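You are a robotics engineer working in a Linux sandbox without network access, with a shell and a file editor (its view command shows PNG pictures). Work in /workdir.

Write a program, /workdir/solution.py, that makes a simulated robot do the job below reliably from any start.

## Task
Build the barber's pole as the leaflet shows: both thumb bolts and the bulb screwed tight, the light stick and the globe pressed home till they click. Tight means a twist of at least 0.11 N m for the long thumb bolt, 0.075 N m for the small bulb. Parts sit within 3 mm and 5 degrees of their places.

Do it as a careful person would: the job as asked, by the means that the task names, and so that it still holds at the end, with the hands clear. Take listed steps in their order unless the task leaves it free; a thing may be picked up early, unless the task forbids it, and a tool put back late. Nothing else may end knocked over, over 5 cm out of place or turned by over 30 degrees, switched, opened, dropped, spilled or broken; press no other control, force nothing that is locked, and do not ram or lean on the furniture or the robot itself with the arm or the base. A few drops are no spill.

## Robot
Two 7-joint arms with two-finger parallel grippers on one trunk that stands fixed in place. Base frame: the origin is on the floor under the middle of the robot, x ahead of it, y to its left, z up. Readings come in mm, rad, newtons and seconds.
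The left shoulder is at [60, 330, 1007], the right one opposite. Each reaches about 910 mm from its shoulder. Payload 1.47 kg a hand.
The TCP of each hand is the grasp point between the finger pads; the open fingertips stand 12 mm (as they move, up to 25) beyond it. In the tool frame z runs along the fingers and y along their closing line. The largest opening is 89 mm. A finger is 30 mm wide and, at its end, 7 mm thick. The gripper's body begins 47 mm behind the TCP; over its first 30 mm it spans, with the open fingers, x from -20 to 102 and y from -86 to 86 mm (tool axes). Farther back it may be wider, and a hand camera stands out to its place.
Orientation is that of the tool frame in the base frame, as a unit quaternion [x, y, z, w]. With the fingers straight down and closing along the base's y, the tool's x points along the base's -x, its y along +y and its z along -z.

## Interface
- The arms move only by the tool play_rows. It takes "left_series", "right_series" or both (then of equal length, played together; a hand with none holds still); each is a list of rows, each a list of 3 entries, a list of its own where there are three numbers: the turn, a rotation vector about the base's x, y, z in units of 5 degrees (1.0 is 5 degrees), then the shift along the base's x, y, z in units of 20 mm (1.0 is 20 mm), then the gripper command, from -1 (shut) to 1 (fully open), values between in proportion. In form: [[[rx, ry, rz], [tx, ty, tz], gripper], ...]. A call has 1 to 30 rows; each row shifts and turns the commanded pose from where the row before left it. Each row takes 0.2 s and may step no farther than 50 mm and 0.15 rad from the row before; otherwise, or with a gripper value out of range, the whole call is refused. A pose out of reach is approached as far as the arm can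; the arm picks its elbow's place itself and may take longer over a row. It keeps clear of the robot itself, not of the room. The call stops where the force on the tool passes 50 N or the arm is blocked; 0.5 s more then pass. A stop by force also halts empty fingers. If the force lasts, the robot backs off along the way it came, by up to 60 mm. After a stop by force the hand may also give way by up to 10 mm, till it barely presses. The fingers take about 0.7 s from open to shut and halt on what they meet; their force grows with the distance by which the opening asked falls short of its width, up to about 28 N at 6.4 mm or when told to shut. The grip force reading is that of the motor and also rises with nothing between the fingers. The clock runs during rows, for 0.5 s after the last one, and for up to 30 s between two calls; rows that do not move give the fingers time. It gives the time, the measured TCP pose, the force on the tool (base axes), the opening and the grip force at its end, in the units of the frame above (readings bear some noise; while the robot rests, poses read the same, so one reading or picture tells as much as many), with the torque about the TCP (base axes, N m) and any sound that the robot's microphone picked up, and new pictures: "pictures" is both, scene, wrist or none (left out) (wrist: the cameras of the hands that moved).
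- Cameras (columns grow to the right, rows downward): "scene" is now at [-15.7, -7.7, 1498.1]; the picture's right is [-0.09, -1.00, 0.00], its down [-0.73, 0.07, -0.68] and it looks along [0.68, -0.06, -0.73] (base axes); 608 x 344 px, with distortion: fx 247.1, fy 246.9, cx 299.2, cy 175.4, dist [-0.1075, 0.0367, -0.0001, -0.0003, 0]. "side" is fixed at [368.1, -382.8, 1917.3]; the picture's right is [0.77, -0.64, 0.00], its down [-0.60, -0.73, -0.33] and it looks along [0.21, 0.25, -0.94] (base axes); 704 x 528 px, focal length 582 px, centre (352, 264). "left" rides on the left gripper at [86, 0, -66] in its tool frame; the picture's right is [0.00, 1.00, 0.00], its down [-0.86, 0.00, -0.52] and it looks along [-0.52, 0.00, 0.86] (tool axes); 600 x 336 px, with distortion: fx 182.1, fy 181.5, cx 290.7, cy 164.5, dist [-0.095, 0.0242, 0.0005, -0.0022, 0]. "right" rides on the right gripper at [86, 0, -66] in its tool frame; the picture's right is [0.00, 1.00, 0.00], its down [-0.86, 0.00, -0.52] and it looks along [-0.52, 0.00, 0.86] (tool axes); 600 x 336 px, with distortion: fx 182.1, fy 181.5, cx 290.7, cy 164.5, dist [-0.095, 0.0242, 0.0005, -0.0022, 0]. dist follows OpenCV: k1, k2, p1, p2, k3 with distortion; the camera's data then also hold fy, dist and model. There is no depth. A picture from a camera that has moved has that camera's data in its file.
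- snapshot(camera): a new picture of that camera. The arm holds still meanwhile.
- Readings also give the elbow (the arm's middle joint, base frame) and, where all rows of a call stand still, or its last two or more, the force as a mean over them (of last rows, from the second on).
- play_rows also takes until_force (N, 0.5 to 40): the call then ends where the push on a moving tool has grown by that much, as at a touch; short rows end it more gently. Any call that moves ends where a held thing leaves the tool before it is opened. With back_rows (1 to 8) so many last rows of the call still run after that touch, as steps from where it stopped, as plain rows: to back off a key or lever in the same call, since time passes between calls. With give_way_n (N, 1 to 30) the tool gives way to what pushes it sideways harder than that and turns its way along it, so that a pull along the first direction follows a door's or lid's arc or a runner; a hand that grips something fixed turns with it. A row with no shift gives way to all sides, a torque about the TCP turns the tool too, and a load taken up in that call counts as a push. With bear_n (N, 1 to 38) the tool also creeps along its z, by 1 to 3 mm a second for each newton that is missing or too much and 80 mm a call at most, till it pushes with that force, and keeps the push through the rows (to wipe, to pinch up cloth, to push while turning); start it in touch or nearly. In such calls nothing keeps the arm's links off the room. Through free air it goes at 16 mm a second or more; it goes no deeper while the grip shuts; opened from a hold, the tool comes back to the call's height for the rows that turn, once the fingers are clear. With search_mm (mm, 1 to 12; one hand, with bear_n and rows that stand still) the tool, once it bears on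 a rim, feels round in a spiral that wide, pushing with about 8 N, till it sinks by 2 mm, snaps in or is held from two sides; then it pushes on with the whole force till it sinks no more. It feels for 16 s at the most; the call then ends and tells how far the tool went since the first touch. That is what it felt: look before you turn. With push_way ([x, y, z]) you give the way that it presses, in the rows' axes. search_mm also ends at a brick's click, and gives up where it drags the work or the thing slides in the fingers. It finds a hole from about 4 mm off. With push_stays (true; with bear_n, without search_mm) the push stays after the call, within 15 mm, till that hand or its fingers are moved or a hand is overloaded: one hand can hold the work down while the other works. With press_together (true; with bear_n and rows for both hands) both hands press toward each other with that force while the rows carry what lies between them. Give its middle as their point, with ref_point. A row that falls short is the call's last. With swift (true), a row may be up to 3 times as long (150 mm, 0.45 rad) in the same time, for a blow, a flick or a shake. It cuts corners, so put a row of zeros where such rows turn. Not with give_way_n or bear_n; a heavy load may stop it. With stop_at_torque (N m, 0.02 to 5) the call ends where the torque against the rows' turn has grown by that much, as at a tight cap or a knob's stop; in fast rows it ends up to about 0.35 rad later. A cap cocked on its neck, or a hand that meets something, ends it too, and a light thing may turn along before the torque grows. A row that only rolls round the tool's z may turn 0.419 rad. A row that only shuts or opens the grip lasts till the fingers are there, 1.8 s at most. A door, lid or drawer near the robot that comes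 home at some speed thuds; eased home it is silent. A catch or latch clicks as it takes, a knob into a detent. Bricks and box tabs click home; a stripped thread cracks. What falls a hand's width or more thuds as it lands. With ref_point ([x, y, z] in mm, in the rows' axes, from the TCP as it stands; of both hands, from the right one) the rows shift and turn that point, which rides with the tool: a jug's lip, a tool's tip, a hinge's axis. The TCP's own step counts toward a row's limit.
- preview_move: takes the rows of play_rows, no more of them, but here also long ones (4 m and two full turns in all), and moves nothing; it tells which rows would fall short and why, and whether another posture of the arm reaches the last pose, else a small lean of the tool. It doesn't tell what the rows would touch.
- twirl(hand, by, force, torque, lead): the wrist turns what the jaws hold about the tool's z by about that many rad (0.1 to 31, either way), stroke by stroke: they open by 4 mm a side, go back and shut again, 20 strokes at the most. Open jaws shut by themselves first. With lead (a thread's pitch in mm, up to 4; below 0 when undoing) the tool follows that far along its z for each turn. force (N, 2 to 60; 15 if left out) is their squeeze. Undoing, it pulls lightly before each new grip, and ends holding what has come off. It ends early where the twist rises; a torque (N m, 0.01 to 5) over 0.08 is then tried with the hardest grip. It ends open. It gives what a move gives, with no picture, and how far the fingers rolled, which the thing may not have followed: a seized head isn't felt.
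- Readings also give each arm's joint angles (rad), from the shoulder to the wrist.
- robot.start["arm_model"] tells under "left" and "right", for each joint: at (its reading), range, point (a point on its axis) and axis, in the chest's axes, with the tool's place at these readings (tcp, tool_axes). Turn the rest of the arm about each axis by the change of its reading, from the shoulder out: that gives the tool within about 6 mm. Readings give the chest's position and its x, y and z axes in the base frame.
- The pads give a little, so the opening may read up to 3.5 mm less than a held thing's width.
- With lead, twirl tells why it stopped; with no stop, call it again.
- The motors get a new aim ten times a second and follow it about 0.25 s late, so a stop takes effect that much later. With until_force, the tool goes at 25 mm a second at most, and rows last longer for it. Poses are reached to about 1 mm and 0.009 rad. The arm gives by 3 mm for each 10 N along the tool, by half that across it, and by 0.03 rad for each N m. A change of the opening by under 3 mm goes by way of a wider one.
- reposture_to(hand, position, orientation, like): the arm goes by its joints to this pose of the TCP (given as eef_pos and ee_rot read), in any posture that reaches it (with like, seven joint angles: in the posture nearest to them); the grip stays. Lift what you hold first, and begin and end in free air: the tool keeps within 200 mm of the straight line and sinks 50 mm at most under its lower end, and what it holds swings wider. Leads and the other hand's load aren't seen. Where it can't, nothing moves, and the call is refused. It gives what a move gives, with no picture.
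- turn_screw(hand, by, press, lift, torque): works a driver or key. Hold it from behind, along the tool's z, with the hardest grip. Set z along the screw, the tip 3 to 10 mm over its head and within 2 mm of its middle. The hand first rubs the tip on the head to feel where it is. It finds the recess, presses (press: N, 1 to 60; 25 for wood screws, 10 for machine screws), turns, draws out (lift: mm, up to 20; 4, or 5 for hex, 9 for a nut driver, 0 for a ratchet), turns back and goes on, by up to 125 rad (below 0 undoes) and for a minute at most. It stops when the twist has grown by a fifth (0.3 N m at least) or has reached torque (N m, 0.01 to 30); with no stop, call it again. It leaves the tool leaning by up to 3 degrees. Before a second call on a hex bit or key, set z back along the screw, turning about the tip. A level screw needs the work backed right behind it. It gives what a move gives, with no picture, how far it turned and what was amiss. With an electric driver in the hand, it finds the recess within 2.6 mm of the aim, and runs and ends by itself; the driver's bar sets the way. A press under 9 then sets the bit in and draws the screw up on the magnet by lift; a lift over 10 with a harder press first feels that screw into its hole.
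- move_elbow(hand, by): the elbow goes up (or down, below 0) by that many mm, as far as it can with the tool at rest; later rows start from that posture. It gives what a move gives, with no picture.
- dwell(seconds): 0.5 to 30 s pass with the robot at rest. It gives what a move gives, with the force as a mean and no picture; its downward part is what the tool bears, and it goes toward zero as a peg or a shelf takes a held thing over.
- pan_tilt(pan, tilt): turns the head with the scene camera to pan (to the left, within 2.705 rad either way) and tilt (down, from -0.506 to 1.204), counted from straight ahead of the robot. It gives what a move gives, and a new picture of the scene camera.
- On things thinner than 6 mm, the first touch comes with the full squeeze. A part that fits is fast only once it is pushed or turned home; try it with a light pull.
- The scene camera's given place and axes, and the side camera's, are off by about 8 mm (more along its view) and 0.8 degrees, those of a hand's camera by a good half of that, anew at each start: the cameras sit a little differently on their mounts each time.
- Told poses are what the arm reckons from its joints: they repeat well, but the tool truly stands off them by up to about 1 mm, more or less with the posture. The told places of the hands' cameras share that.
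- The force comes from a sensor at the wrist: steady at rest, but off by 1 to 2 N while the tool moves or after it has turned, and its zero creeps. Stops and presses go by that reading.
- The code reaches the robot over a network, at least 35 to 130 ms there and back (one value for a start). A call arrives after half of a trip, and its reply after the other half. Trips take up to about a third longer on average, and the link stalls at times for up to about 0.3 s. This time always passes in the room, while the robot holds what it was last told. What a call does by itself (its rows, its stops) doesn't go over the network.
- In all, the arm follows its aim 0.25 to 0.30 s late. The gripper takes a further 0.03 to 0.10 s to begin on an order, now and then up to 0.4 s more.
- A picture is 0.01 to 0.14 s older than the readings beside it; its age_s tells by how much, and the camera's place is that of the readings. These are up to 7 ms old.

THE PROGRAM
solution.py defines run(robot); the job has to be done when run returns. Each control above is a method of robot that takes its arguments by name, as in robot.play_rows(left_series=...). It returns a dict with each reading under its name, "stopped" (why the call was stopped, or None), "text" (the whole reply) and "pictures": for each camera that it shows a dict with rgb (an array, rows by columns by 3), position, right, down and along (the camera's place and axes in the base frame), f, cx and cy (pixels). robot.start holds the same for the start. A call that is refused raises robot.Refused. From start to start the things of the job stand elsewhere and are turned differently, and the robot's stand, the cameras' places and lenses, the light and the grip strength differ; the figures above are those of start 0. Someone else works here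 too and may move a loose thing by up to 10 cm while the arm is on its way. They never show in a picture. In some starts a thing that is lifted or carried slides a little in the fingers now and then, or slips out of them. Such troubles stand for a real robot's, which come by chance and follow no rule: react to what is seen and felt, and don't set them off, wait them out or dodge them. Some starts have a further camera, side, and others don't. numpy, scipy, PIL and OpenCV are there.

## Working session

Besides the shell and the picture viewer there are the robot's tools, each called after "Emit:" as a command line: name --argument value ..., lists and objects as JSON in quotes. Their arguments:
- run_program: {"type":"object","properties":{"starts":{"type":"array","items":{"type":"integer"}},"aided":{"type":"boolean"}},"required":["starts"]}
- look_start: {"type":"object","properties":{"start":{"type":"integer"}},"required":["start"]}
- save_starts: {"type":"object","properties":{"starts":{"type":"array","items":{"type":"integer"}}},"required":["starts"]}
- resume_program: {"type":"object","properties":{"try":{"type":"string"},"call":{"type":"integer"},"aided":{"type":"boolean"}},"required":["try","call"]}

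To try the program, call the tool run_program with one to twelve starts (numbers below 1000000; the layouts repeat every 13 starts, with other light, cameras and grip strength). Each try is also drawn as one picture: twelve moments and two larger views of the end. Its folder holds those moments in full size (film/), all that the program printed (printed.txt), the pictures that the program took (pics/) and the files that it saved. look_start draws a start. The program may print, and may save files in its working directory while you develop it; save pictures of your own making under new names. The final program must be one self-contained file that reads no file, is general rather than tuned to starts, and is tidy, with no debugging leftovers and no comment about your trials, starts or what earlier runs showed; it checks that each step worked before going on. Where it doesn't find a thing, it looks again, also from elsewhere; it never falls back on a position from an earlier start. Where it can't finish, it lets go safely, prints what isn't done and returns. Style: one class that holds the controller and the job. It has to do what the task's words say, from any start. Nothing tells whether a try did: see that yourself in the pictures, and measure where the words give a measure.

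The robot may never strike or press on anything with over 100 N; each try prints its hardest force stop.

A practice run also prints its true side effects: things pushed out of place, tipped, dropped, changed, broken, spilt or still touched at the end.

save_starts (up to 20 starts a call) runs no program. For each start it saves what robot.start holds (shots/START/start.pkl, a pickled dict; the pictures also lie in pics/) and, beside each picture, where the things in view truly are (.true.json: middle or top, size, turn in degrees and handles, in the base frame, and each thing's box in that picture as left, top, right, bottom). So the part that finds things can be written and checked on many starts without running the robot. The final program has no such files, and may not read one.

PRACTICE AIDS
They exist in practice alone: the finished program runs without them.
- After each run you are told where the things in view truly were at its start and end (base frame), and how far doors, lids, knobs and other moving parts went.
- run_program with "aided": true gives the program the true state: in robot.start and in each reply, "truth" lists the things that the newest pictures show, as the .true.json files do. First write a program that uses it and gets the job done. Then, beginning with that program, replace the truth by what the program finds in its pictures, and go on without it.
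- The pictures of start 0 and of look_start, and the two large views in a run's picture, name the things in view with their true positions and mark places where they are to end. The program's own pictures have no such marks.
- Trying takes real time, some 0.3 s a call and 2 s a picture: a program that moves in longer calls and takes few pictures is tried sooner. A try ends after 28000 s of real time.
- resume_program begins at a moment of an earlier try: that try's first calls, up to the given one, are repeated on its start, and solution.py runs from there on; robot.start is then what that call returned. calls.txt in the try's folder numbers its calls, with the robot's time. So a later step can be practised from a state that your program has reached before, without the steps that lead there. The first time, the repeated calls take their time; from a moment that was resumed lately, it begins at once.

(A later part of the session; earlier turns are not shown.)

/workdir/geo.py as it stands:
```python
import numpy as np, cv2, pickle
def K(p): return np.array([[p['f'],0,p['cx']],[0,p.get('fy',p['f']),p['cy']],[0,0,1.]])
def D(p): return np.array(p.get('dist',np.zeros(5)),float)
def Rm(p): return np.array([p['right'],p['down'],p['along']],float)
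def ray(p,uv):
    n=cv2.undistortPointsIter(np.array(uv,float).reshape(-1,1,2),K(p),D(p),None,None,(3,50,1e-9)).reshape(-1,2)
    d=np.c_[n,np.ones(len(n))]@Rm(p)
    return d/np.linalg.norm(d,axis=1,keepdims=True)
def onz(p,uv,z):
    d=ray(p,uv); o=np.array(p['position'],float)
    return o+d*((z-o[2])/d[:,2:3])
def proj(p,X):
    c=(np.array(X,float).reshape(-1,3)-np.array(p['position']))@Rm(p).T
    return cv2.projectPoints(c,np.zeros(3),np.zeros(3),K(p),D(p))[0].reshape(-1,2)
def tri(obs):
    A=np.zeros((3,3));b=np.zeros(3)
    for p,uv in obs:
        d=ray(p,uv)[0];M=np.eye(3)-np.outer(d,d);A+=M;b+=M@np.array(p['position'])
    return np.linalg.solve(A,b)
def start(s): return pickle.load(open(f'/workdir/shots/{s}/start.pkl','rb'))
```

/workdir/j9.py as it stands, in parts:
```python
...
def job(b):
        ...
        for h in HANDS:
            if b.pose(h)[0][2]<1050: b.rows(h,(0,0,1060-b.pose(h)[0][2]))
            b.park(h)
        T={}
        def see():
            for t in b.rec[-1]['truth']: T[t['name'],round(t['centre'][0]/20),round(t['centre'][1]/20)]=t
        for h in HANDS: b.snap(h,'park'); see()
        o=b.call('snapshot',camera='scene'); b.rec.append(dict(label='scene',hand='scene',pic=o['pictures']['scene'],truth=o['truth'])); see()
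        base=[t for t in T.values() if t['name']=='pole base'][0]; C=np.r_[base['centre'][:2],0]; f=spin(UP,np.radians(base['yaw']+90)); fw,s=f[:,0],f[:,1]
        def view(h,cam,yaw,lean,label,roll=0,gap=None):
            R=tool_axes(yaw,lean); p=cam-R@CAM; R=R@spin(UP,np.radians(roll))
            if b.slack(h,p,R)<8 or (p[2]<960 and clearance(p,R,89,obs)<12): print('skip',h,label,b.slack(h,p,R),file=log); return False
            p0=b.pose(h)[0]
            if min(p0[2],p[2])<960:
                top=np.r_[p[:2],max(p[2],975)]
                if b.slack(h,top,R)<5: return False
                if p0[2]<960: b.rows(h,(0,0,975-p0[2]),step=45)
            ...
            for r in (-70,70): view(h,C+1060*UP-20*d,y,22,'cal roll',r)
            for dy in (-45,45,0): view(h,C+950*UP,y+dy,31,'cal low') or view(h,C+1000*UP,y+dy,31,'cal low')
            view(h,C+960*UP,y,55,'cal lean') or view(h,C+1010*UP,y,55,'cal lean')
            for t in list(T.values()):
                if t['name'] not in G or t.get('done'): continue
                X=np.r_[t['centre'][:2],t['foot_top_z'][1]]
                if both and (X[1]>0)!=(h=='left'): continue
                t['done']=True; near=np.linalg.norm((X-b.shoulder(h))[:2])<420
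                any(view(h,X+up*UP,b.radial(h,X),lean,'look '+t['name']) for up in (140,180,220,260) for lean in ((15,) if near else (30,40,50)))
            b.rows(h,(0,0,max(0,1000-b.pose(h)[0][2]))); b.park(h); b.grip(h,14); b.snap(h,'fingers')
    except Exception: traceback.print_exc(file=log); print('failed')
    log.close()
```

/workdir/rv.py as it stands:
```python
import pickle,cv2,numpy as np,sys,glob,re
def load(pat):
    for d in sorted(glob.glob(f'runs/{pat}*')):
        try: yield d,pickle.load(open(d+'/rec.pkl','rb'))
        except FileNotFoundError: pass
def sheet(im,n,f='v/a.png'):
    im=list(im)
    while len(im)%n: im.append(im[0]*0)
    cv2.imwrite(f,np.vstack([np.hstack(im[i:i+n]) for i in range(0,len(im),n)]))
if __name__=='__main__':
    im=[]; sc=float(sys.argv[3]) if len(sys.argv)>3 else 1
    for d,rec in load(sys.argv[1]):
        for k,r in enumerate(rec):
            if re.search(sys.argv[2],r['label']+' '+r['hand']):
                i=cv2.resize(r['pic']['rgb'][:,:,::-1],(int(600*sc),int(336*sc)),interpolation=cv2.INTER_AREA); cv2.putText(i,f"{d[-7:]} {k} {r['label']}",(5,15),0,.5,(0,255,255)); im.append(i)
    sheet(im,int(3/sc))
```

View /workdir/v/a.png

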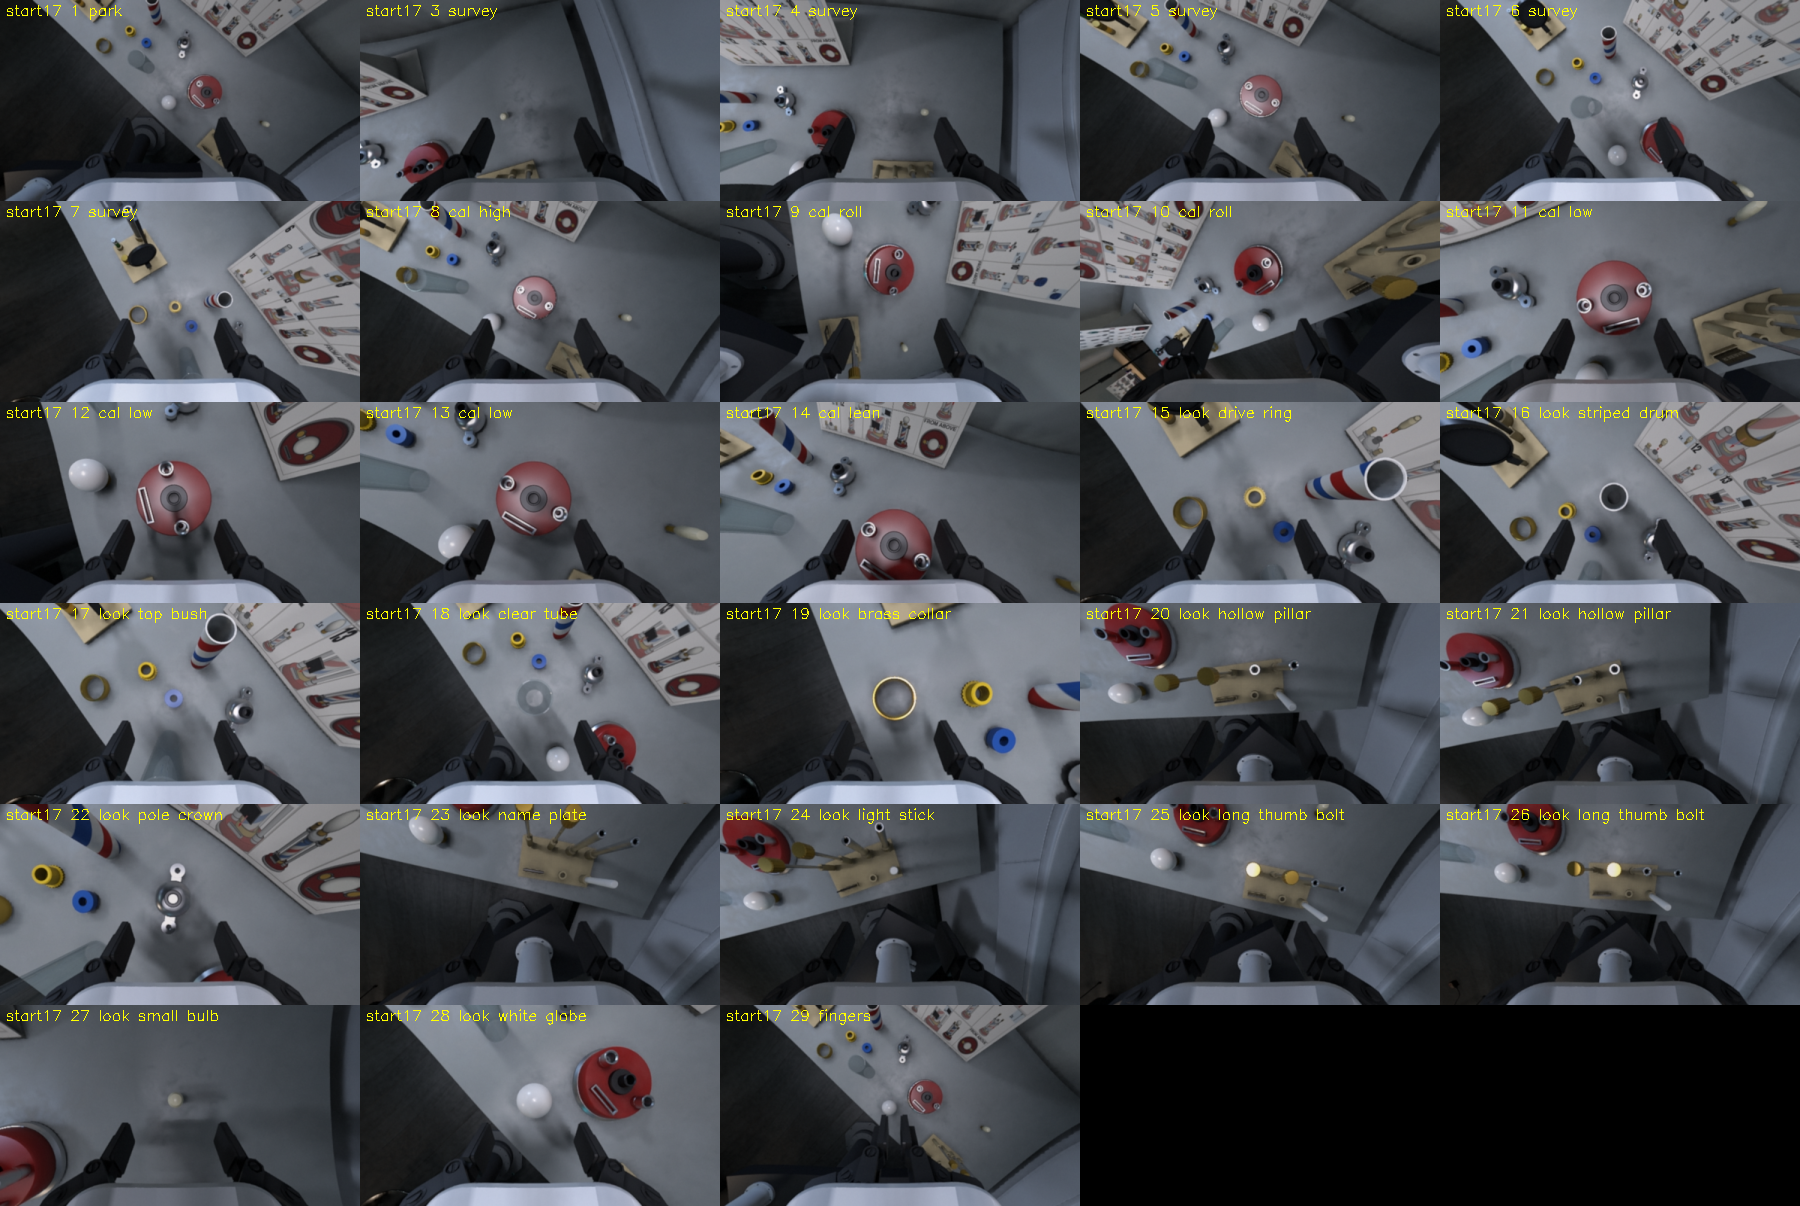

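```bash
cd /workdir && python3 - <<'EOF'
s=open('j9.py').read()
s=s.replace("        base=[t for","        y=[t for t in T.values() if t['name']=='pop screen'][0]['centre'][1]-536; T['b']=dict(name='pole base',centre=[700,y,769],yaw=-90,size=[144,144,58],foot_top_z=[740,798]); T['m']=dict(name='mic',centre=[660,y+570,769],yaw=-90,size=[150,150,58],foot_top_z=[740,900])\n        base=[t for")
s=s.replace("for up in (140,180,220,260)","for up in (150,190,230,270,310)")
open('j9.py','w').write(s)
EOF
cat src/aid.py j9.py > solution.py
```

```text
(no output)
```

Emit:
run_program --starts '[13,14,15,16,18,19,20,21,22,23,24,25]' --aided true

```text
start 13: the program ran to its end; ended at 159 s after 123 calls; force stops 0; side effects: none; picture: runs/018_start13/film.png
truly, at the start (base frame, mm): drive ring middle [808.0, 61.0, 750.0], turned -63.0 degrees; striped drum middle [782.0, 293.0, 799.0], turned 36.0 degrees; top bush middle [585.0, 223.0, 748.0], turned 89.0 degrees; clear tube middle [571.0, 105.0, 815.0], turned 90.0 degrees; brass collar middle [579.0, 309.0, 749.0], turned 114.0 degrees; hollow pillar middle [714.0, -345.0, 820.0], turned -77.0 degrees; hollow pillar middle [726.0, -395.0, 820.0], turned -77.0 degrees; pole crown middle [573.0, -36.0, 759.0], turned -82.0 degrees; name plate middle [631.0, -278.0, 766.0], turned -77.0 degrees; light stick middle [664.0, -410.0, 813.0], turned -77.0 degrees; long thumb bolt middle [691.0, -243.0, 835.0], turned -77.0 degrees; long thumb bolt middle [703.0, -294.0, 835.0], turned -77.0 degrees; small bulb middle [588.0, -164.0, 761.0], turned -116.0 degrees; white globe middle [743.0, -527.0, 772.0], turned 67.0 degrees; pole parts stand middle [676.0, -327.0, 774.0], turned -77.0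 degrees; pole base middle [700.0, -90.0, 769.0], turned -90.0 degrees
truly, at the end (base frame, mm): drive ring middle [808.0, 61.0, 750.0], turned -63.0 degrees; striped drum middle [782.0, 293.0, 799.0], turned 36.0 degrees; top bush middle [585.0, 223.0, 748.0], turned 89.0 degrees; clear tube middle [571.0, 105.0, 815.0], turned 90.0 degrees; brass collar middle [579.0, 309.0, 749.0], turned 114.0 degrees; hollow pillar middle [714.0, -345.0, 820.0], turned -77.0 degrees; hollow pillar middle [726.0, -395.0, 820.0], turned -77.0 degrees; pole crown middle [573.0, -36.0, 759.0], turned -82.0 degrees; name plate middle [631.0, -278.0, 766.0], turned -77.0 degrees; light stick middle [664.0, -410.0, 813.0], turned -77.0 degrees; long thumb bolt middle [691.0, -243.0, 835.0], turned -77.0 degrees; long thumb bolt middle [703.0, -294.0, 835.0], turned -77.0 degrees; small bulb middle [588.0, -164.0, 761.0], turned -116.0 degrees; white globe middle [743.0, -527.0, 772.0], turned 67.0 degrees; pop screen middle [660.0, 446.0, 824.0], turned -90.0 degrees; square post middle [690.0, 504.0, 819.0], turned -90.0 degrees

start 14: the program ran to its end; ended at 160 s after 122 calls; force stops 0; side effects: none; picture: runs/018_start14/film.png
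truly, at the start (base frame, mm): drive ring middle [660.0, 352.0, 750.0], turned 75.0 degrees; striped drum middle [915.0, 311.0, 799.0], turned -173.0 degrees; top bush middle [579.0, 66.0, 748.0], turned 120.0 degrees; clear tube middle [740.0, 280.0, 815.0], turned 66.0 degrees; brass collar middle [557.0, 202.0, 749.0], turned 122.0 degrees; hollow pillar middle [721.0, -392.0, 820.0], turned -106.0 degrees; hollow pillar middle [706.0, -442.0, 820.0], turned -106.0 degrees; pole crown middle [693.0, 168.0, 759.0], turned 161.0 degrees; name plate middle [681.0, -293.0, 766.0], turned -106.0 degrees; light stick middle [645.0, -424.0, 813.0], turned -106.0 degrees; long thumb bolt middle [750.0, -293.0, 835.0], turned -106.0 degrees; long thumb bolt middle [735.0, -342.0, 835.0], turned -106.0 degrees; small bulb middle [620.0, -183.0, 761.0], turned -99.0 degrees; white globe middle [750.0, -179.0, 772.0], turned -9.0 degrees; pomade tin lid middle [132.0, -550.0, 1127.0], turned 180.0 degrees; pomade tin middle [132.0, -550.0, 1119.0], turned 180.0 degrees
truly, at the end (base frame, mm): drive ring middle [660.0, 352.0, 750.0], turned 75.0 degrees; striped drum middle [915.0, 311.0, 799.0], turned -173.0 degrees; top bush middle [579.0, 66.0, 748.0], turned 120.0 degrees; clear tube middle [740.0, 280.0, 815.0], turned 66.0 degrees; brass collar middle [557.0, 202.0, 749.0], turned 122.0 degrees; hollow pillar middle [721.0, -392.0, 820.0], turned -106.0 degrees; hollow pillar middle [706.0, -442.0, 820.0], turned -106.0 degrees; pole crown middle [693.0, 168.0, 759.0], turned 161.0 degrees; name plate middle [681.0, -293.0, 766.0], turned -106.0 degrees; light stick middle [645.0, -424.0, 813.0], turned -106.0 degrees; long thumb bolt middle [750.0, -293.0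, 835.0], turned -106.0 degrees; long thumb bolt middle [735.0, -342.0, 835.0], turned -106.0 degrees; small bulb middle [620.0, -183.0, 761.0], turned -99.0 degrees; white globe middle [750.0, -179.0, 772.0], turned -9.0 degrees; pop screen middle [660.0, 496.0, 824.0], turned -90.0 degrees; pole parts stand middle [696.0, -358.0, 774.0], turned -106.0 degrees

start 15: the program ran to its end; ended at 151 s after 123 calls; force stops 0; side effects: none; picture: runs/018_start15/film.png
truly, at the start (base frame, mm): drive ring middle [608.0, 335.0, 750.0], turned 22.0 degrees; striped drum middle [700.0, 300.0, 799.0], turned -157.0 degrees; top bush middle [547.0, 141.0, 748.0], turned 40.0 degrees; clear tube middle [698.0, 407.0, 815.0], turned 150.0 degrees; brass collar middle [542.0, 233.0, 749.0], turned -74.0 degrees; hollow pillar middle [714.0, -310.0, 820.0], turned -96.0 degrees; hollow pillar middle [709.0, -362.0, 820.0], turned -96.0 degrees; pole crown middle [706.0, 158.0, 759.0], turned -157.0 degrees; name plate middle [657.0, -220.0, 766.0], turned -96.0 degrees; light stick middle [646.0, -356.0, 813.0], turned -96.0 degrees; long thumb bolt middle [724.0, -207.0, 835.0], turned -96.0 degrees; long thumb bolt middle [719.0, -259.0, 835.0], turned -96.0 degrees; small bulb middle [847.0, -191.0, 761.0], turned -31.0 degrees; white globe middle [561.0, -149.0, 772.0], turned 134.0 degrees; pole parts stand middle [684.0, -281.0, 774.0], turned -96.0 degrees; pole base middle [700.0, 10.0, 769.0], turned -90.0 degrees
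truly, at the end (base frame, mm): drive ring middle [608.0, 335.0, 750.0], turned 22.0 degrees; striped drum middle [700.0, 300.0, 799.0], turned -157.0 degrees; top bush middle [547.0, 141.0, 748.0], turned 40.0 degrees; clear tube middle [698.0, 407.0, 815.0], turned 150.0 degrees; brass collar middle [542.0, 233.0, 749.0], turned -74.0 degrees; hollow pillar middle [714.0, -310.0, 820.0], turned -96.0 degrees; hollow pillar middle [709.0, -362.0, 820.0], turned -96.0 degrees; pole crown middle [706.0, 158.0, 759.0], turned -157.0 degrees; name plate middle [657.0, -220.0, 766.0], turned -96.0 degrees; light stick middle [646.0, -356.0, 813.0], turned -96.0 degrees; long thumb bolt middle [724.0, -207.0, 835.0], turned -96.0 degrees; long thumb bolt middle [719.0, -259.0, 835.0], turned -96.0 degrees; small bulb middle [847.0, -191.0, 761.0], turned -31.0 degrees; white globe middle [561.0, -149.0, 772.0], turned 134.0 degrees; pop screen middle [660.0, 546.0, 824.0], turned -90.0 degrees; pole parts stand middle [684.0, -281.0, 774.0], turned -96.0 degrees

start 16: the program ran to its end; ended at 147 s after 123 calls; force stops 0; side effects: none; picture: runs/018_start16/film.png
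truly, at the start (base frame, mm): drive ring middle [573.0, 279.0, 750.0], turned -13.0 degrees; striped drum middle [569.0, -5.0, 799.0], turned 164.0 degrees; top bush middle [749.0, 462.0, 748.0], turned -93.0 degrees; clear tube middle [592.0, 167.0, 815.0], turned 81.0 degrees; brass collar middle [675.0, 323.0, 749.0], turned -176.0 degrees; hollow pillar middle [734.0, -291.0, 820.0], turned -90.0 degrees; hollow pillar middle [734.0, -343.0, 820.0], turned -90.0 degrees; pole crown middle [712.0, 172.0, 759.0], turned -25.0 degrees; name plate middle [668.0, -207.0, 766.0], turned -90.0 degrees; light stick middle [670.0, -343.0, 813.0], turned -90.0 degrees; long thumb bolt middle [734.0, -187.0, 835.0], turned -90.0 degrees; long thumb bolt middle [734.0, -239.0, 835.0], turned -90.0 degrees; small bulb middle [867.0, -238.0, 761.0], turned -153.0 degrees; white globe middle [567.0, -163.0, 772.0], turned 97.0 degrees; pole parts stand middle [701.0, -265.0, 774.0], turned -90.0 degrees; pomade tin middle [132.0, -500.0, 1119.0], turned 180.0 degrees
truly, at the end (base frame, mm): drive ring middle [573.0, 279.0, 750.0], turned -13.0 degrees; striped drum middle [569.0, -5.0, 799.0], turned 164.0 degrees; top bush middle [749.0, 462.0, 748.0], turned -93.0 degrees; clear tube middle [592.0, 167.0, 815.0], turned 81.0 degrees; brass collar middle [675.0, 323.0, 749.0], turned -176.0 degrees; hollow pillar middle [734.0, -291.0, 820.0], turned -90.0 degrees; hollow pillar middle [734.0, -343.0, 820.0], turned -90.0 degrees; pole crown middle [712.0, 172.0, 759.0], turned -25.0 degrees; name plate middle [668.0, -207.0, 766.0], turned -90.0 degrees; light stick middle [670.0, -343.0, 813.0], turned -90.0 degrees; long thumb bolt middle [734.0, -187.0, 835.0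], turned -90.0 degrees; long thumb bolt middle [734.0, -239.0, 835.0], turned -90.0 degrees; small bulb middle [867.0, -238.0, 761.0], turned -153.0 degrees; white globe middle [567.0, -163.0, 772.0], turned 97.0 degrees; pop screen middle [660.0, 546.0, 824.0], turned -90.0 degrees; pole parts stand middle [701.0, -265.0, 774.0], turned -90.0 degrees

start 18: the program ran to its end; ended at 157 s after 122 calls; force stops 0; side effects: none; picture: runs/018_start18/film.png
truly, at the start (base frame, mm): drive ring middle [649.0, -129.0, 750.0], turned -35.0 degrees; striped drum middle [538.0, 166.0, 799.0], turned -66.0 degrees; top bush middle [554.0, 321.0, 748.0], turned -30.0 degrees; clear tube middle [807.0, 436.0, 815.0], turned 110.0 degrees; brass collar middle [632.0, 332.0, 749.0], turned 94.0 degrees; hollow pillar middle [739.0, -300.0, 820.0], turned -80.0 degrees; hollow pillar middle [749.0, -351.0, 820.0], turned -80.0 degrees; pole crown middle [670.0, 188.0, 759.0], turned 147.0 degrees; name plate middle [660.0, -229.0, 766.0], turned -80.0 degrees; light stick middle [686.0, -363.0, 813.0], turned -80.0 degrees; long thumb bolt middle [721.0, -198.0, 835.0], turned -80.0 degrees; long thumb bolt middle [730.0, -249.0, 835.0], turned -80.0 degrees; small bulb middle [559.0, -34.0, 761.0], turned -8.0 degrees; white globe middle [862.0, -90.0, 772.0], turned 129.0 degrees; pomade tin lid middle [132.0, -500.0, 1127.0], turned 180.0 degrees; pomade tin middle [132.0, -500.0, 1119.0], turned 180.0 degrees
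truly, at the end (base frame, mm): drive ring middle [649.0, -129.0, 750.0], turned -35.0 degrees; striped drum middle [538.0, 166.0, 799.0], turned -66.0 degrees; top bush middle [554.0, 321.0, 748.0], turned -30.0 degrees; clear tube middle [807.0, 436.0, 815.0], turned 110.0 degrees; brass collar middle [632.0, 332.0, 749.0], turned 94.0 degrees; hollow pillar middle [739.0, -300.0, 820.0], turned -80.0 degrees; hollow pillar middle [749.0, -351.0, 820.0], turned -80.0 degrees; pole crown middle [670.0, 188.0, 759.0], turned 147.0 degrees; name plate middle [660.0, -229.0, 766.0], turned -80.0 degrees; light stick middle [686.0, -363.0, 813.0], turned -80.0 degrees; long thumb bolt middle [721.0, -198.0, 835.0], turned -80.0 degrees; long thumb bolt middle [730.0, -249.0, 835.0], turned -80.0 degrees; small bulb middle [588.0, 30.0, 751.0], turned -23.0 degrees; white globe middle [862.0, -90.0, 772.0], turned 129.0 degrees; pop screen middle [660.0, 546.0, 824.0], turned -90.0 degrees; pole parts stand middle [702.0, -280.0, 774.0], turned -80.0 degrees

start 19: the program ran to its end; ended at 152 s after 124 calls; force stops 0; side effects: none; picture: runs/018_start19/film.png
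truly, at the start (base frame, mm): drive ring middle [774.0, 307.0, 750.0], turned 105.0 degrees; striped drum middle [701.0, 81.0, 799.0], turned 168.0 degrees; top bush middle [575.0, 63.0, 748.0], turned 32.0 degrees; clear tube middle [561.0, 271.0, 815.0], turned 28.0 degrees; brass collar middle [700.0, 178.0, 749.0], turned 108.0 degrees; hollow pillar middle [648.0, -397.0, 820.0], turned -90.0 degrees; hollow pillar middle [647.0, -449.0, 820.0], turned -90.0 degrees; pole crown middle [548.0, -129.0, 759.0], turned 169.0 degrees; name plate middle [582.0, -313.0, 766.0], turned -90.0 degrees; light stick middle [583.0, -449.0, 813.0], turned -90.0 degrees; long thumb bolt middle [648.0, -293.0, 835.0], turned -90.0 degrees; long thumb bolt middle [648.0, -345.0, 835.0], turned -90.0 degrees; small bulb middle [843.0, -141.0, 761.0], turned 27.0 degrees; white globe middle [791.0, -342.0, 772.0], turned 35.0 degrees; pole parts stand middle [615.0, -371.0, 774.0], turned -90.0 degrees; pole base middle [700.0, -90.0, 769.0], turned -90.0 degrees
truly, at the end (base frame, mm): drive ring middle [774.0, 307.0, 750.0], turned 105.0 degrees; striped drum middle [701.0, 81.0, 799.0], turned 168.0 degrees; top bush middle [575.0, 63.0, 748.0], turned 32.0 degrees; clear tube middle [561.0, 271.0, 815.0], turned 28.0 degrees; brass collar middle [700.0, 178.0, 749.0], turned 108.0 degrees; hollow pillar middle [648.0, -397.0, 820.0], turned -90.0 degrees; hollow pillar middle [647.0, -449.0, 820.0], turned -90.0 degrees; pole crown middle [548.0, -129.0, 759.0], turned 169.0 degrees; name plate middle [582.0, -313.0, 766.0], turned -90.0 degrees; light stick middle [583.0, -449.0, 813.0], turned -90.0 degrees; long thumb bolt middle [648.0, -293.0, 835.0], turned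 -90.0 degrees; long thumb bolt middle [648.0, -345.0, 835.0], turned -90.0 degrees; small bulb middle [843.0, -141.0, 761.0], turned 27.0 degrees; white globe middle [791.0, -342.0, 772.0], turned 35.0 degrees; pop screen middle [660.0, 446.0, 824.0], turned -90.0 degrees; pole parts stand middle [615.0, -371.0, 774.0], turned -90.0 degrees

start 20: the program ran to its end; ended at 151 s after 122 calls; force stops 0; side effects: none; picture: runs/018_start20/film.png
truly, at the start (base frame, mm): drive ring middle [712.0, 343.0, 750.0], turned -139.0 degrees; striped drum middle [550.0, 287.0, 799.0], turned 178.0 degrees; top bush middle [850.0, 250.0, 748.0], turned 152.0 degrees; clear tube middle [590.0, 110.0, 815.0], turned 81.0 degrees; brass collar middle [643.0, 264.0, 749.0], turned 6.0 degrees; hollow pillar middle [713.0, -331.0, 820.0], turned -87.0 degrees; hollow pillar middle [715.0, -383.0, 820.0], turned -87.0 degrees; pole crown middle [750.0, 111.0, 759.0], turned 21.0 degrees; name plate middle [643.0, -250.0, 766.0], turned -87.0 degrees; light stick middle [651.0, -386.0, 813.0], turned -87.0 degrees; long thumb bolt middle [708.0, -227.0, 835.0], turned -87.0 degrees; long thumb bolt middle [710.0, -279.0, 835.0], turned -87.0 degrees; small bulb middle [556.0, -191.0, 761.0], turned 93.0 degrees; white globe middle [873.0, -317.0, 772.0], turned 46.0 degrees; pomade tin lid middle [132.0, -550.0, 1127.0], turned 180.0 degrees; paste tin middle [123.0, -554.0, 1161.0], turned -155.0 degrees
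truly, at the end (base frame, mm): drive ring middle [712.0, 343.0, 750.0], turned -139.0 degrees; striped drum middle [550.0, 287.0, 799.0], turned 178.0 degrees; top bush middle [850.0, 250.0, 748.0], turned 152.0 degrees; clear tube middle [590.0, 110.0, 815.0], turned 81.0 degrees; brass collar middle [643.0, 264.0, 749.0], turned 6.0 degrees; hollow pillar middle [713.0, -331.0, 820.0], turned -87.0 degrees; hollow pillar middle [715.0, -383.0, 820.0], turned -87.0 degrees; pole crown middle [750.0, 111.0, 759.0], turned 21.0 degrees; name plate middle [643.0, -250.0, 766.0], turned -87.0 degrees; light stick middle [651.0, -386.0, 813.0], turned -87.0 degrees; long thumb bolt middle [708.0, -227.0, 835.0], turned -87.0 degrees; long thumb bolt middle [710.0, -279.0, 835.0], turned -87.0 degrees; small bulb middle [556.0, -191.0, 761.0], turned 93.0 degrees; white globe middle [873.0, -317.0, 772.0], turned 46.0 degrees; pop screen middle [660.0, 496.0, 824.0], turned -90.0 degrees; pole parts stand middle [679.0, -307.0, 774.0], turned -87.0 degrees

start 21: the program ran to its end; ended at 145 s after 124 calls; force stops 0; side effects: none; picture: runs/018_start21/film.png
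truly, at the start (base frame, mm): drive ring middle [579.0, -52.0, 750.0], turned 124.0 degrees; striped drum middle [671.0, 75.0, 799.0], turned -165.0 degrees; top bush middle [632.0, 313.0, 748.0], turned 13.0 degrees; clear tube middle [789.0, 328.0, 815.0], turned 11.0 degrees; brass collar middle [621.0, 223.0, 749.0], turned -20.0 degrees; hollow pillar middle [691.0, -316.0, 820.0], turned -90.0 degrees; hollow pillar middle [691.0, -368.0, 820.0], turned -90.0 degrees; pole crown middle [576.0, 84.0, 759.0], turned -85.0 degrees; name plate middle [625.0, -232.0, 766.0], turned -90.0 degrees; light stick middle [627.0, -368.0, 813.0], turned -90.0 degrees; long thumb bolt middle [691.0, -212.0, 835.0], turned -90.0 degrees; long thumb bolt middle [691.0, -264.0, 835.0], turned -90.0 degrees; small bulb middle [807.0, -365.0, 761.0], turned -154.0 degrees; white globe middle [548.0, -191.0, 772.0], turned 63.0 degrees; pole parts stand middle [658.0, -290.0, 774.0], turned -90.0 degrees; pole base middle [700.0, -90.0, 769.0], turned -90.0 degrees
truly, at the end (base frame, mm): drive ring middle [579.0, -52.0, 750.0], turned 124.0 degrees; striped drum middle [671.0, 75.0, 799.0], turned -165.0 degrees; top bush middle [632.0, 313.0, 748.0], turned 13.0 degrees; clear tube middle [789.0, 328.0, 815.0], turned 11.0 degrees; brass collar middle [621.0, 223.0, 749.0], turned -20.0 degrees; hollow pillar middle [691.0, -316.0, 820.0], turned -90.0 degrees; hollow pillar middle [691.0, -368.0, 820.0], turned -90.0 degrees; pole crown middle [576.0, 84.0, 759.0], turned -85.0 degrees; name plate middle [625.0, -232.0, 766.0], turned -90.0 degrees; light stick middle [627.0, -368.0, 813.0], turned -90.0 degrees; long thumb bolt middle [691.0, -212.0, 835.0], turned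 -90.0 degrees; long thumb bolt middle [691.0, -264.0, 835.0], turned -90.0 degrees; small bulb middle [807.0, -365.0, 761.0], turned -154.0 degrees; white globe middle [548.0, -191.0, 772.0], turned 63.0 degrees; pop screen middle [660.0, 446.0, 824.0], turned -90.0 degrees; square post middle [690.0, 504.0, 819.0], turned -90.0 degrees

start 22: the program ran to its end; ended at 149 s after 123 calls; force stops 0; side effects: none; picture: runs/018_start22/film.png
truly, at the start (base frame, mm): drive ring middle [593.0, 316.0, 750.0], turned -179.0 degrees; striped drum middle [567.0, 177.0, 799.0], turned 166.0 degrees; top bush middle [578.0, 90.0, 748.0], turned 152.0 degrees; clear tube middle [540.0, 248.0, 815.0], turned -116.0 degrees; brass collar middle [694.0, 442.0, 749.0], turned 21.0 degrees; hollow pillar middle [737.0, -226.0, 820.0], turned -86.0 degrees; hollow pillar middle [741.0, -278.0, 820.0], turned -86.0 degrees; pole crown middle [717.0, 204.0, 759.0], turned -67.0 degrees; name plate middle [665.0, -147.0, 766.0], turned -86.0 degrees; light stick middle [677.0, -283.0, 813.0], turned -86.0 degrees; long thumb bolt middle [730.0, -123.0, 835.0], turned -86.0 degrees; long thumb bolt middle [734.0, -174.0, 835.0], turned -86.0 degrees; small bulb middle [876.0, -269.0, 761.0], turned 171.0 degrees; white globe middle [723.0, -442.0, 772.0], turned -6.0 degrees; pomade tin middle [132.0, -500.0, 1119.0], turned 180.0 degrees; pole base middle [700.0, 10.0, 769.0], turned -90.0 degrees
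truly, at the end (base frame, mm): drive ring middle [593.0, 316.0, 750.0], turned -179.0 degrees; striped drum middle [567.0, 177.0, 799.0], turned 166.0 degrees; top bush middle [578.0, 90.0, 748.0], turned 152.0 degrees; clear tube middle [540.0, 248.0, 815.0], turned -116.0 degrees; brass collar middle [694.0, 442.0, 749.0], turned 21.0 degrees; hollow pillar middle [737.0, -226.0, 820.0], turned -86.0 degrees; hollow pillar middle [741.0, -278.0, 820.0], turned -86.0 degrees; pole crown middle [717.0, 204.0, 759.0], turned -67.0 degrees; name plate middle [665.0, -147.0, 766.0], turned -86.0 degrees; light stick middle [677.0, -283.0, 813.0], turned -86.0 degrees; long thumb bolt middle [730.0, -123.0, 835.0], turned -86.0 degrees; long thumb bolt middle [734.0, -174.0, 835.0], turned -86.0 degrees; small bulb middle [876.0, -269.0, 761.0], turned 171.0 degrees; white globe middle [723.0, -442.0, 772.0], turned -6.0 degrees; pop screen middle [660.0, 546.0, 824.0], turned -90.0 degrees; pole parts stand middle [703.0, -203.0, 774.0], turned -86.0 degrees

start 23: the program ran to its end; ended at 147 s after 123 calls; force stops 0; side effects: none; picture: runs/018_start23/film.png
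truly, at the start (base frame, mm): drive ring middle [586.0, 307.0, 750.0], turned 97.0 degrees; striped drum middle [719.0, 345.0, 799.0], turned -14.0 degrees; top bush middle [817.0, -1.0, 748.0], turned 34.0 degrees; clear tube middle [590.0, 396.0, 815.0], turned 109.0 degrees; brass collar middle [588.0, 189.0, 749.0], turned 75.0 degrees; hollow pillar middle [749.0, -257.0, 820.0], turned -119.0 degrees; hollow pillar middle [724.0, -302.0, 820.0], turned -119.0 degrees; pole crown middle [726.0, 153.0, 759.0], turned 164.0 degrees; name plate middle [731.0, -152.0, 766.0], turned -119.0 degrees; light stick middle [667.0, -272.0, 813.0], turned -119.0 degrees; long thumb bolt middle [799.0, -166.0, 835.0], turned -119.0 degrees; long thumb bolt middle [774.0, -211.0, 835.0], turned -119.0 degrees; small bulb middle [607.0, -436.0, 761.0], turned 21.0 degrees; white globe middle [589.0, -332.0, 772.0], turned -179.0 degrees; pole base middle [700.0, 10.0, 769.0], turned -90.0 degrees; pomade tin middle [132.0, -500.0, 1119.0], turned 180.0 degrees
truly, at the end (base frame, mm): drive ring middle [586.0, 307.0, 750.0], turned 97.0 degrees; striped drum middle [719.0, 345.0, 799.0], turned -14.0 degrees; top bush middle [817.0, -1.0, 748.0], turned 34.0 degrees; clear tube middle [590.0, 396.0, 815.0], turned 109.0 degrees; brass collar middle [588.0, 189.0, 749.0], turned 75.0 degrees; hollow pillar middle [749.0, -257.0, 820.0], turned -119.0 degrees; hollow pillar middle [724.0, -302.0, 820.0], turned -119.0 degrees; pole crown middle [726.0, 153.0, 759.0], turned 164.0 degrees; name plate middle [731.0, -152.0, 766.0], turned -119.0 degrees; light stick middle [667.0, -272.0, 813.0], turned -119.0 degrees; long thumb bolt middle [799.0, -166.0, 835.0],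 turned -119.0 degrees; long thumb bolt middle [774.0, -211.0, 835.0], turned -119.0 degrees; small bulb middle [607.0, -436.0, 761.0], turned 21.0 degrees; white globe middle [589.0, -332.0, 772.0], turned -179.0 degrees; pop screen middle [660.0, 546.0, 824.0], turned -90.0 degrees; pomade tin middle [132.0, -500.0, 1119.0], turned 180.0 degrees

start 24: the program ran to its end; ended at 148 s after 123 calls; force stops 0; side effects: none; picture: runs/018_start24/film.png
truly, at the start (base frame, mm): drive ring middle [707.0, 243.0, 750.0], turned -150.0 degrees; striped drum middle [786.0, 238.0, 799.0], turned 126.0 degrees; top bush middle [625.0, 321.0, 748.0], turned -47.0 degrees; clear tube middle [678.0, 455.0, 815.0], turned -68.0 degrees; brass collar middle [540.0, 334.0, 749.0], turned 120.0 degrees; hollow pillar middle [607.0, -293.0, 820.0], turned -111.0 degrees; hollow pillar middle [589.0, -342.0, 820.0], turned -111.0 degrees; pole crown middle [591.0, 161.0, 759.0], turned 119.0 degrees; name plate middle [575.0, -191.0, 766.0], turned -111.0 degrees; light stick middle [529.0, -319.0, 813.0], turned -111.0 degrees; long thumb bolt middle [644.0, -196.0, 835.0], turned -111.0 degrees; long thumb bolt middle [626.0, -245.0, 835.0], turned -111.0 degrees; small bulb middle [853.0, -228.0, 761.0], turned -49.0 degrees; white globe middle [549.0, -60.0, 772.0], turned -154.0 degrees; pole parts stand middle [586.0, -257.0, 774.0], turned -111.0 degrees; pomade tin middle [132.0, -500.0, 1119.0], turned 180.0 degrees
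truly, at the end (base frame, mm): drive ring middle [707.0, 243.0, 750.0], turned -150.0 degrees; striped drum middle [786.0, 238.0, 799.0], turned 126.0 degrees; top bush middle [625.0, 321.0, 748.0], turned -47.0 degrees; clear tube middle [678.0, 455.0, 815.0], turned -68.0 degrees; brass collar middle [540.0, 334.0, 749.0], turned 120.0 degrees; hollow pillar middle [607.0, -293.0, 820.0], turned -111.0 degrees; hollow pillar middle [589.0, -342.0, 820.0], turned -111.0 degrees; pole crown middle [591.0, 161.0, 759.0], turned 119.0 degrees; name plate middle [575.0, -191.0, 766.0], turned -111.0 degrees; light stick middle [529.0, -319.0, 813.0], turned -111.0 degrees; long thumb bolt middle [644.0, -196.0, 835.0], turned -111.0 degrees; long thumb bolt middle [626.0, -245.0, 835.0], turned -111.0 degrees; small bulb middle [853.0, -228.0, 761.0], turned -49.0 degrees; white globe middle [549.0, -60.0, 772.0], turned -154.0 degrees; pole parts stand middle [586.0, -257.0, 774.0], turned -111.0 degrees; pop screen middle [660.0, 546.0, 824.0], turned -90.0 degrees

start 25: the program ran to its end; ended at 157 s after 123 calls; force stops 0; side effects: none; picture: runs/018_start25/film.png
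truly, at the start (base frame, mm): drive ring middle [616.0, 284.0, 750.0], turned -88.0 degrees; striped drum middle [539.0, 42.0, 799.0], turned 72.0 degrees; top bush middle [634.0, 219.0, 748.0], turned -159.0 degrees; clear tube middle [821.0, 309.0, 815.0], turned -84.0 degrees; brass collar middle [572.0, 118.0, 749.0], turned -75.0 degrees; hollow pillar middle [710.0, -333.0, 820.0], turned -115.0 degrees; hollow pillar middle [688.0, -381.0, 820.0], turned -115.0 degrees; pole crown middle [727.0, 112.0, 759.0], turned 131.0 degrees; name plate middle [685.0, -229.0, 766.0], turned -115.0 degrees; light stick middle [630.0, -354.0, 813.0], turned -115.0 degrees; long thumb bolt middle [754.0, -239.0, 835.0], turned -115.0 degrees; long thumb bolt middle [732.0, -286.0, 835.0], turned -115.0 degrees; small bulb middle [580.0, -68.0, 761.0], turned 43.0 degrees; white globe middle [545.0, -233.0, 772.0], turned 153.0 degrees; pole base middle [700.0, -40.0, 769.0], turned -90.0 degrees
truly, at the end (base frame, mm): drive ring middle [616.0, 284.0, 750.0], turned -88.0 degrees; striped drum middle [539.0, 42.0, 799.0], turned 72.0 degrees; top bush middle [634.0, 219.0, 748.0], turned -159.0 degrees; clear tube middle [821.0, 309.0, 815.0], turned -84.0 degrees; brass collar middle [572.0, 118.0, 749.0], turned -75.0 degrees; hollow pillar middle [710.0, -333.0, 820.0], turned -115.0 degrees; hollow pillar middle [688.0, -381.0, 820.0], turned -115.0 degrees; pole crown middle [727.0, 112.0, 759.0], turned 131.0 degrees; name plate middle [685.0, -229.0, 766.0], turned -115.0 degrees; light stick middle [630.0, -354.0, 813.0], turned -115.0 degrees; long thumb bolt middle [754.0, -239.0, 835.0], turned -115.0 degrees; long thumb bolt middle [732.0, -286.0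, 835.0], turned -115.0 degrees; small bulb middle [580.0, -68.0, 761.0], turned 43.0 degrees; white globe middle [545.0, -233.0, 772.0], turned 153.0 degrees; pop screen middle [660.0, 496.0, 824.0], turned -90.0 degrees; pole parts stand middle [691.0, -296.0, 774.0], turned -115.0 degrees
```

```bash
cd /workdir; grep -h "Error\|Refused" runs/018*/log.txt; cp -r runs/017_start17 runs/018_start17
```

```text
(no output)
```

```bash
cd /workdir && python3 -c "
from rv import *
for d,rec in load('018_start18'):
    last=None
    for k,r in enumerate(rec):
        t=[(t['centre'],t['tilt'],t['yaw']) for t in r['truth'] if t['name']=='small bulb']
        if t!=last or 'bulb' in r['label']: print(k,r['label'],r['hand'],r.get('pose',[0])[0],t, '| before:',rec[k-1]['label'],rec[k-1].get('pose',[0])[0])
        last=t
"
```

```text
0 park left [ 509.7  329.7 1087.1] [([559.0, -34.0, 761.0], 0, -8.0)] | before: fingers [ 510.9 -329.5 1087.2]
36 look small bulb right [523.1 -54.4 832.3] [([586.0, 26.0, 756.0], 94, -25.0)] | before: look long thumb bolt [ 688.7 -253.9  971.6]
37 look white globe right [ 822.9 -102.2  856.5] [([588.0, 30.0, 751.0], 90, -23.0)] | before: look small bulb [523.1 -54.4 832.3]
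```

```bash
cd /workdir && python3 rv.py 018_start18 'look (long|small|white|drive)|fingers right' 1; tail -22 runs/018_start18/calls.txt | tr '\n' ';'
```

```text
101 128.9 s snapshot;102 130.3 s play_rows;103 131.5 s reposture_to;104 133.3 s play_rows;105 133.4 s snapshot;106 135.2 s play_rows;107 137.2 s reposture_to;108 138.8 s play_rows;109 138.8 s snapshot;110 139.8 s reposture_to;111 139.9 s snapshot;112 142.0 s reposture_to;113 143.4 s play_rows;114 143.5 s snapshot;115 145.7 s play_rows;116 148.0 s reposture_to;117 150.1 s play_rows;118 150.1 s snapshot;119 152.6 s play_rows;120 155.7 s reposture_to;121 157.2 s play_rows;122 157.2 s snapshot;
```

View /workdir/v/a.png

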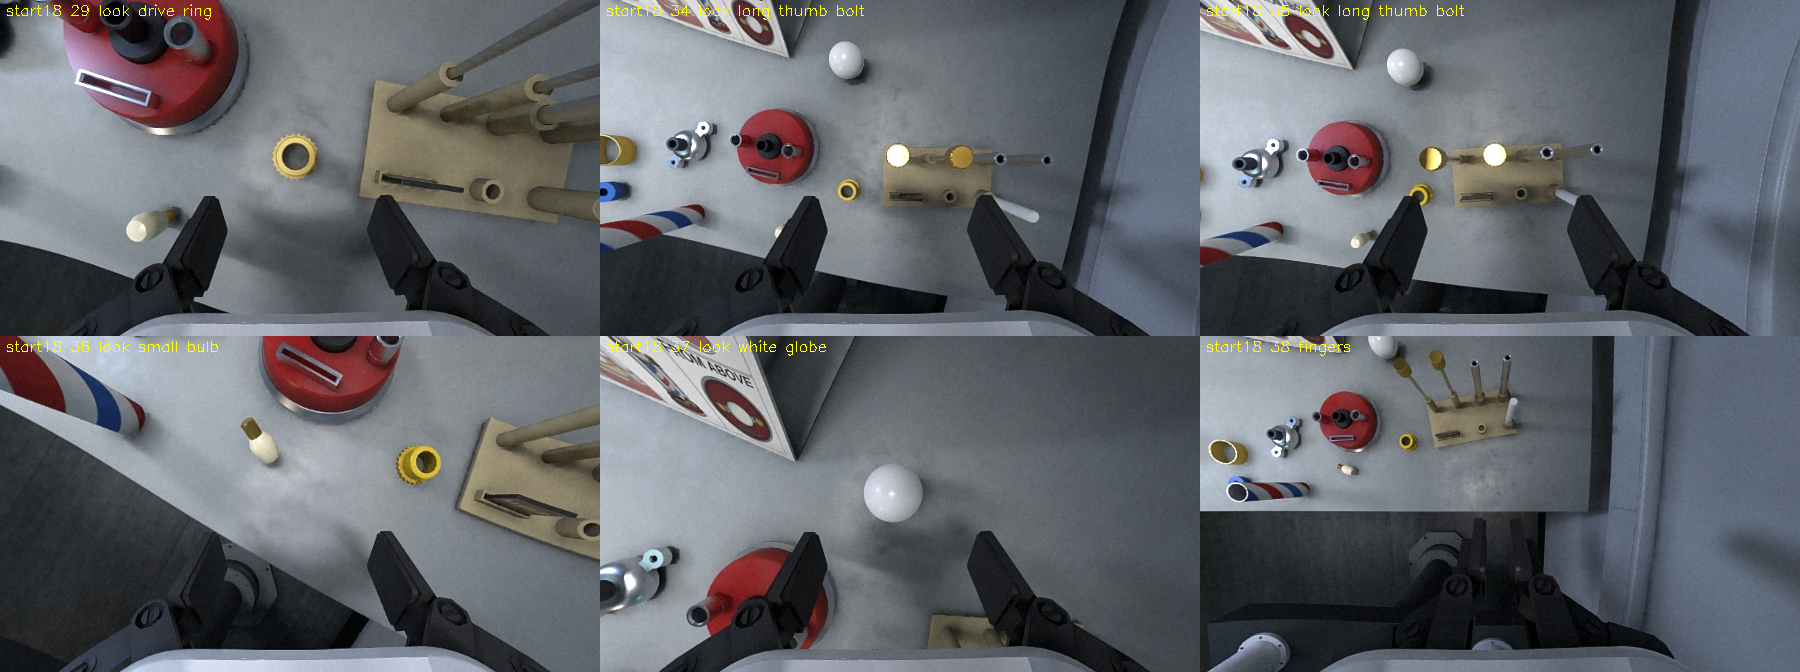

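```bash
cd /workdir && cat > zoom.py <<'EOF'
from rv import *
from geo import proj
def z(r,X,rad,n=450):
    u=proj(r['pic'],X)[0]; i=cv2.getRectSubPix(r['pic']['rgb'][:,:,::-1].copy(),(2*rad,2*rad),tuple(map(float,u)))
    return cv2.resize((255*(i/255.)**.75).astype('uint8'),(n,n),interpolation=cv2.INTER_CUBIC)
if __name__=='__main__':
    rec=next(load('018_start18'))[1]; B=(700,10,776); K=(702,-280,770)
    L={r['label']+r['hand'][0]:r for r in rec}
    sheet([z(L['cal lowr'],B,90),z(L['cal rollr'],B,60),z(rec[34],B,55),z(rec[29],(660,0,776),110),z(rec[29],(680,-250,760),120),z(L['look name plater'],K,90),z(L['look light stickr'],K,90),z(L['look pole crownl'],(670,188,760),75)],4)
EOF
python3 zoom.py
```

```text
(no output)
```

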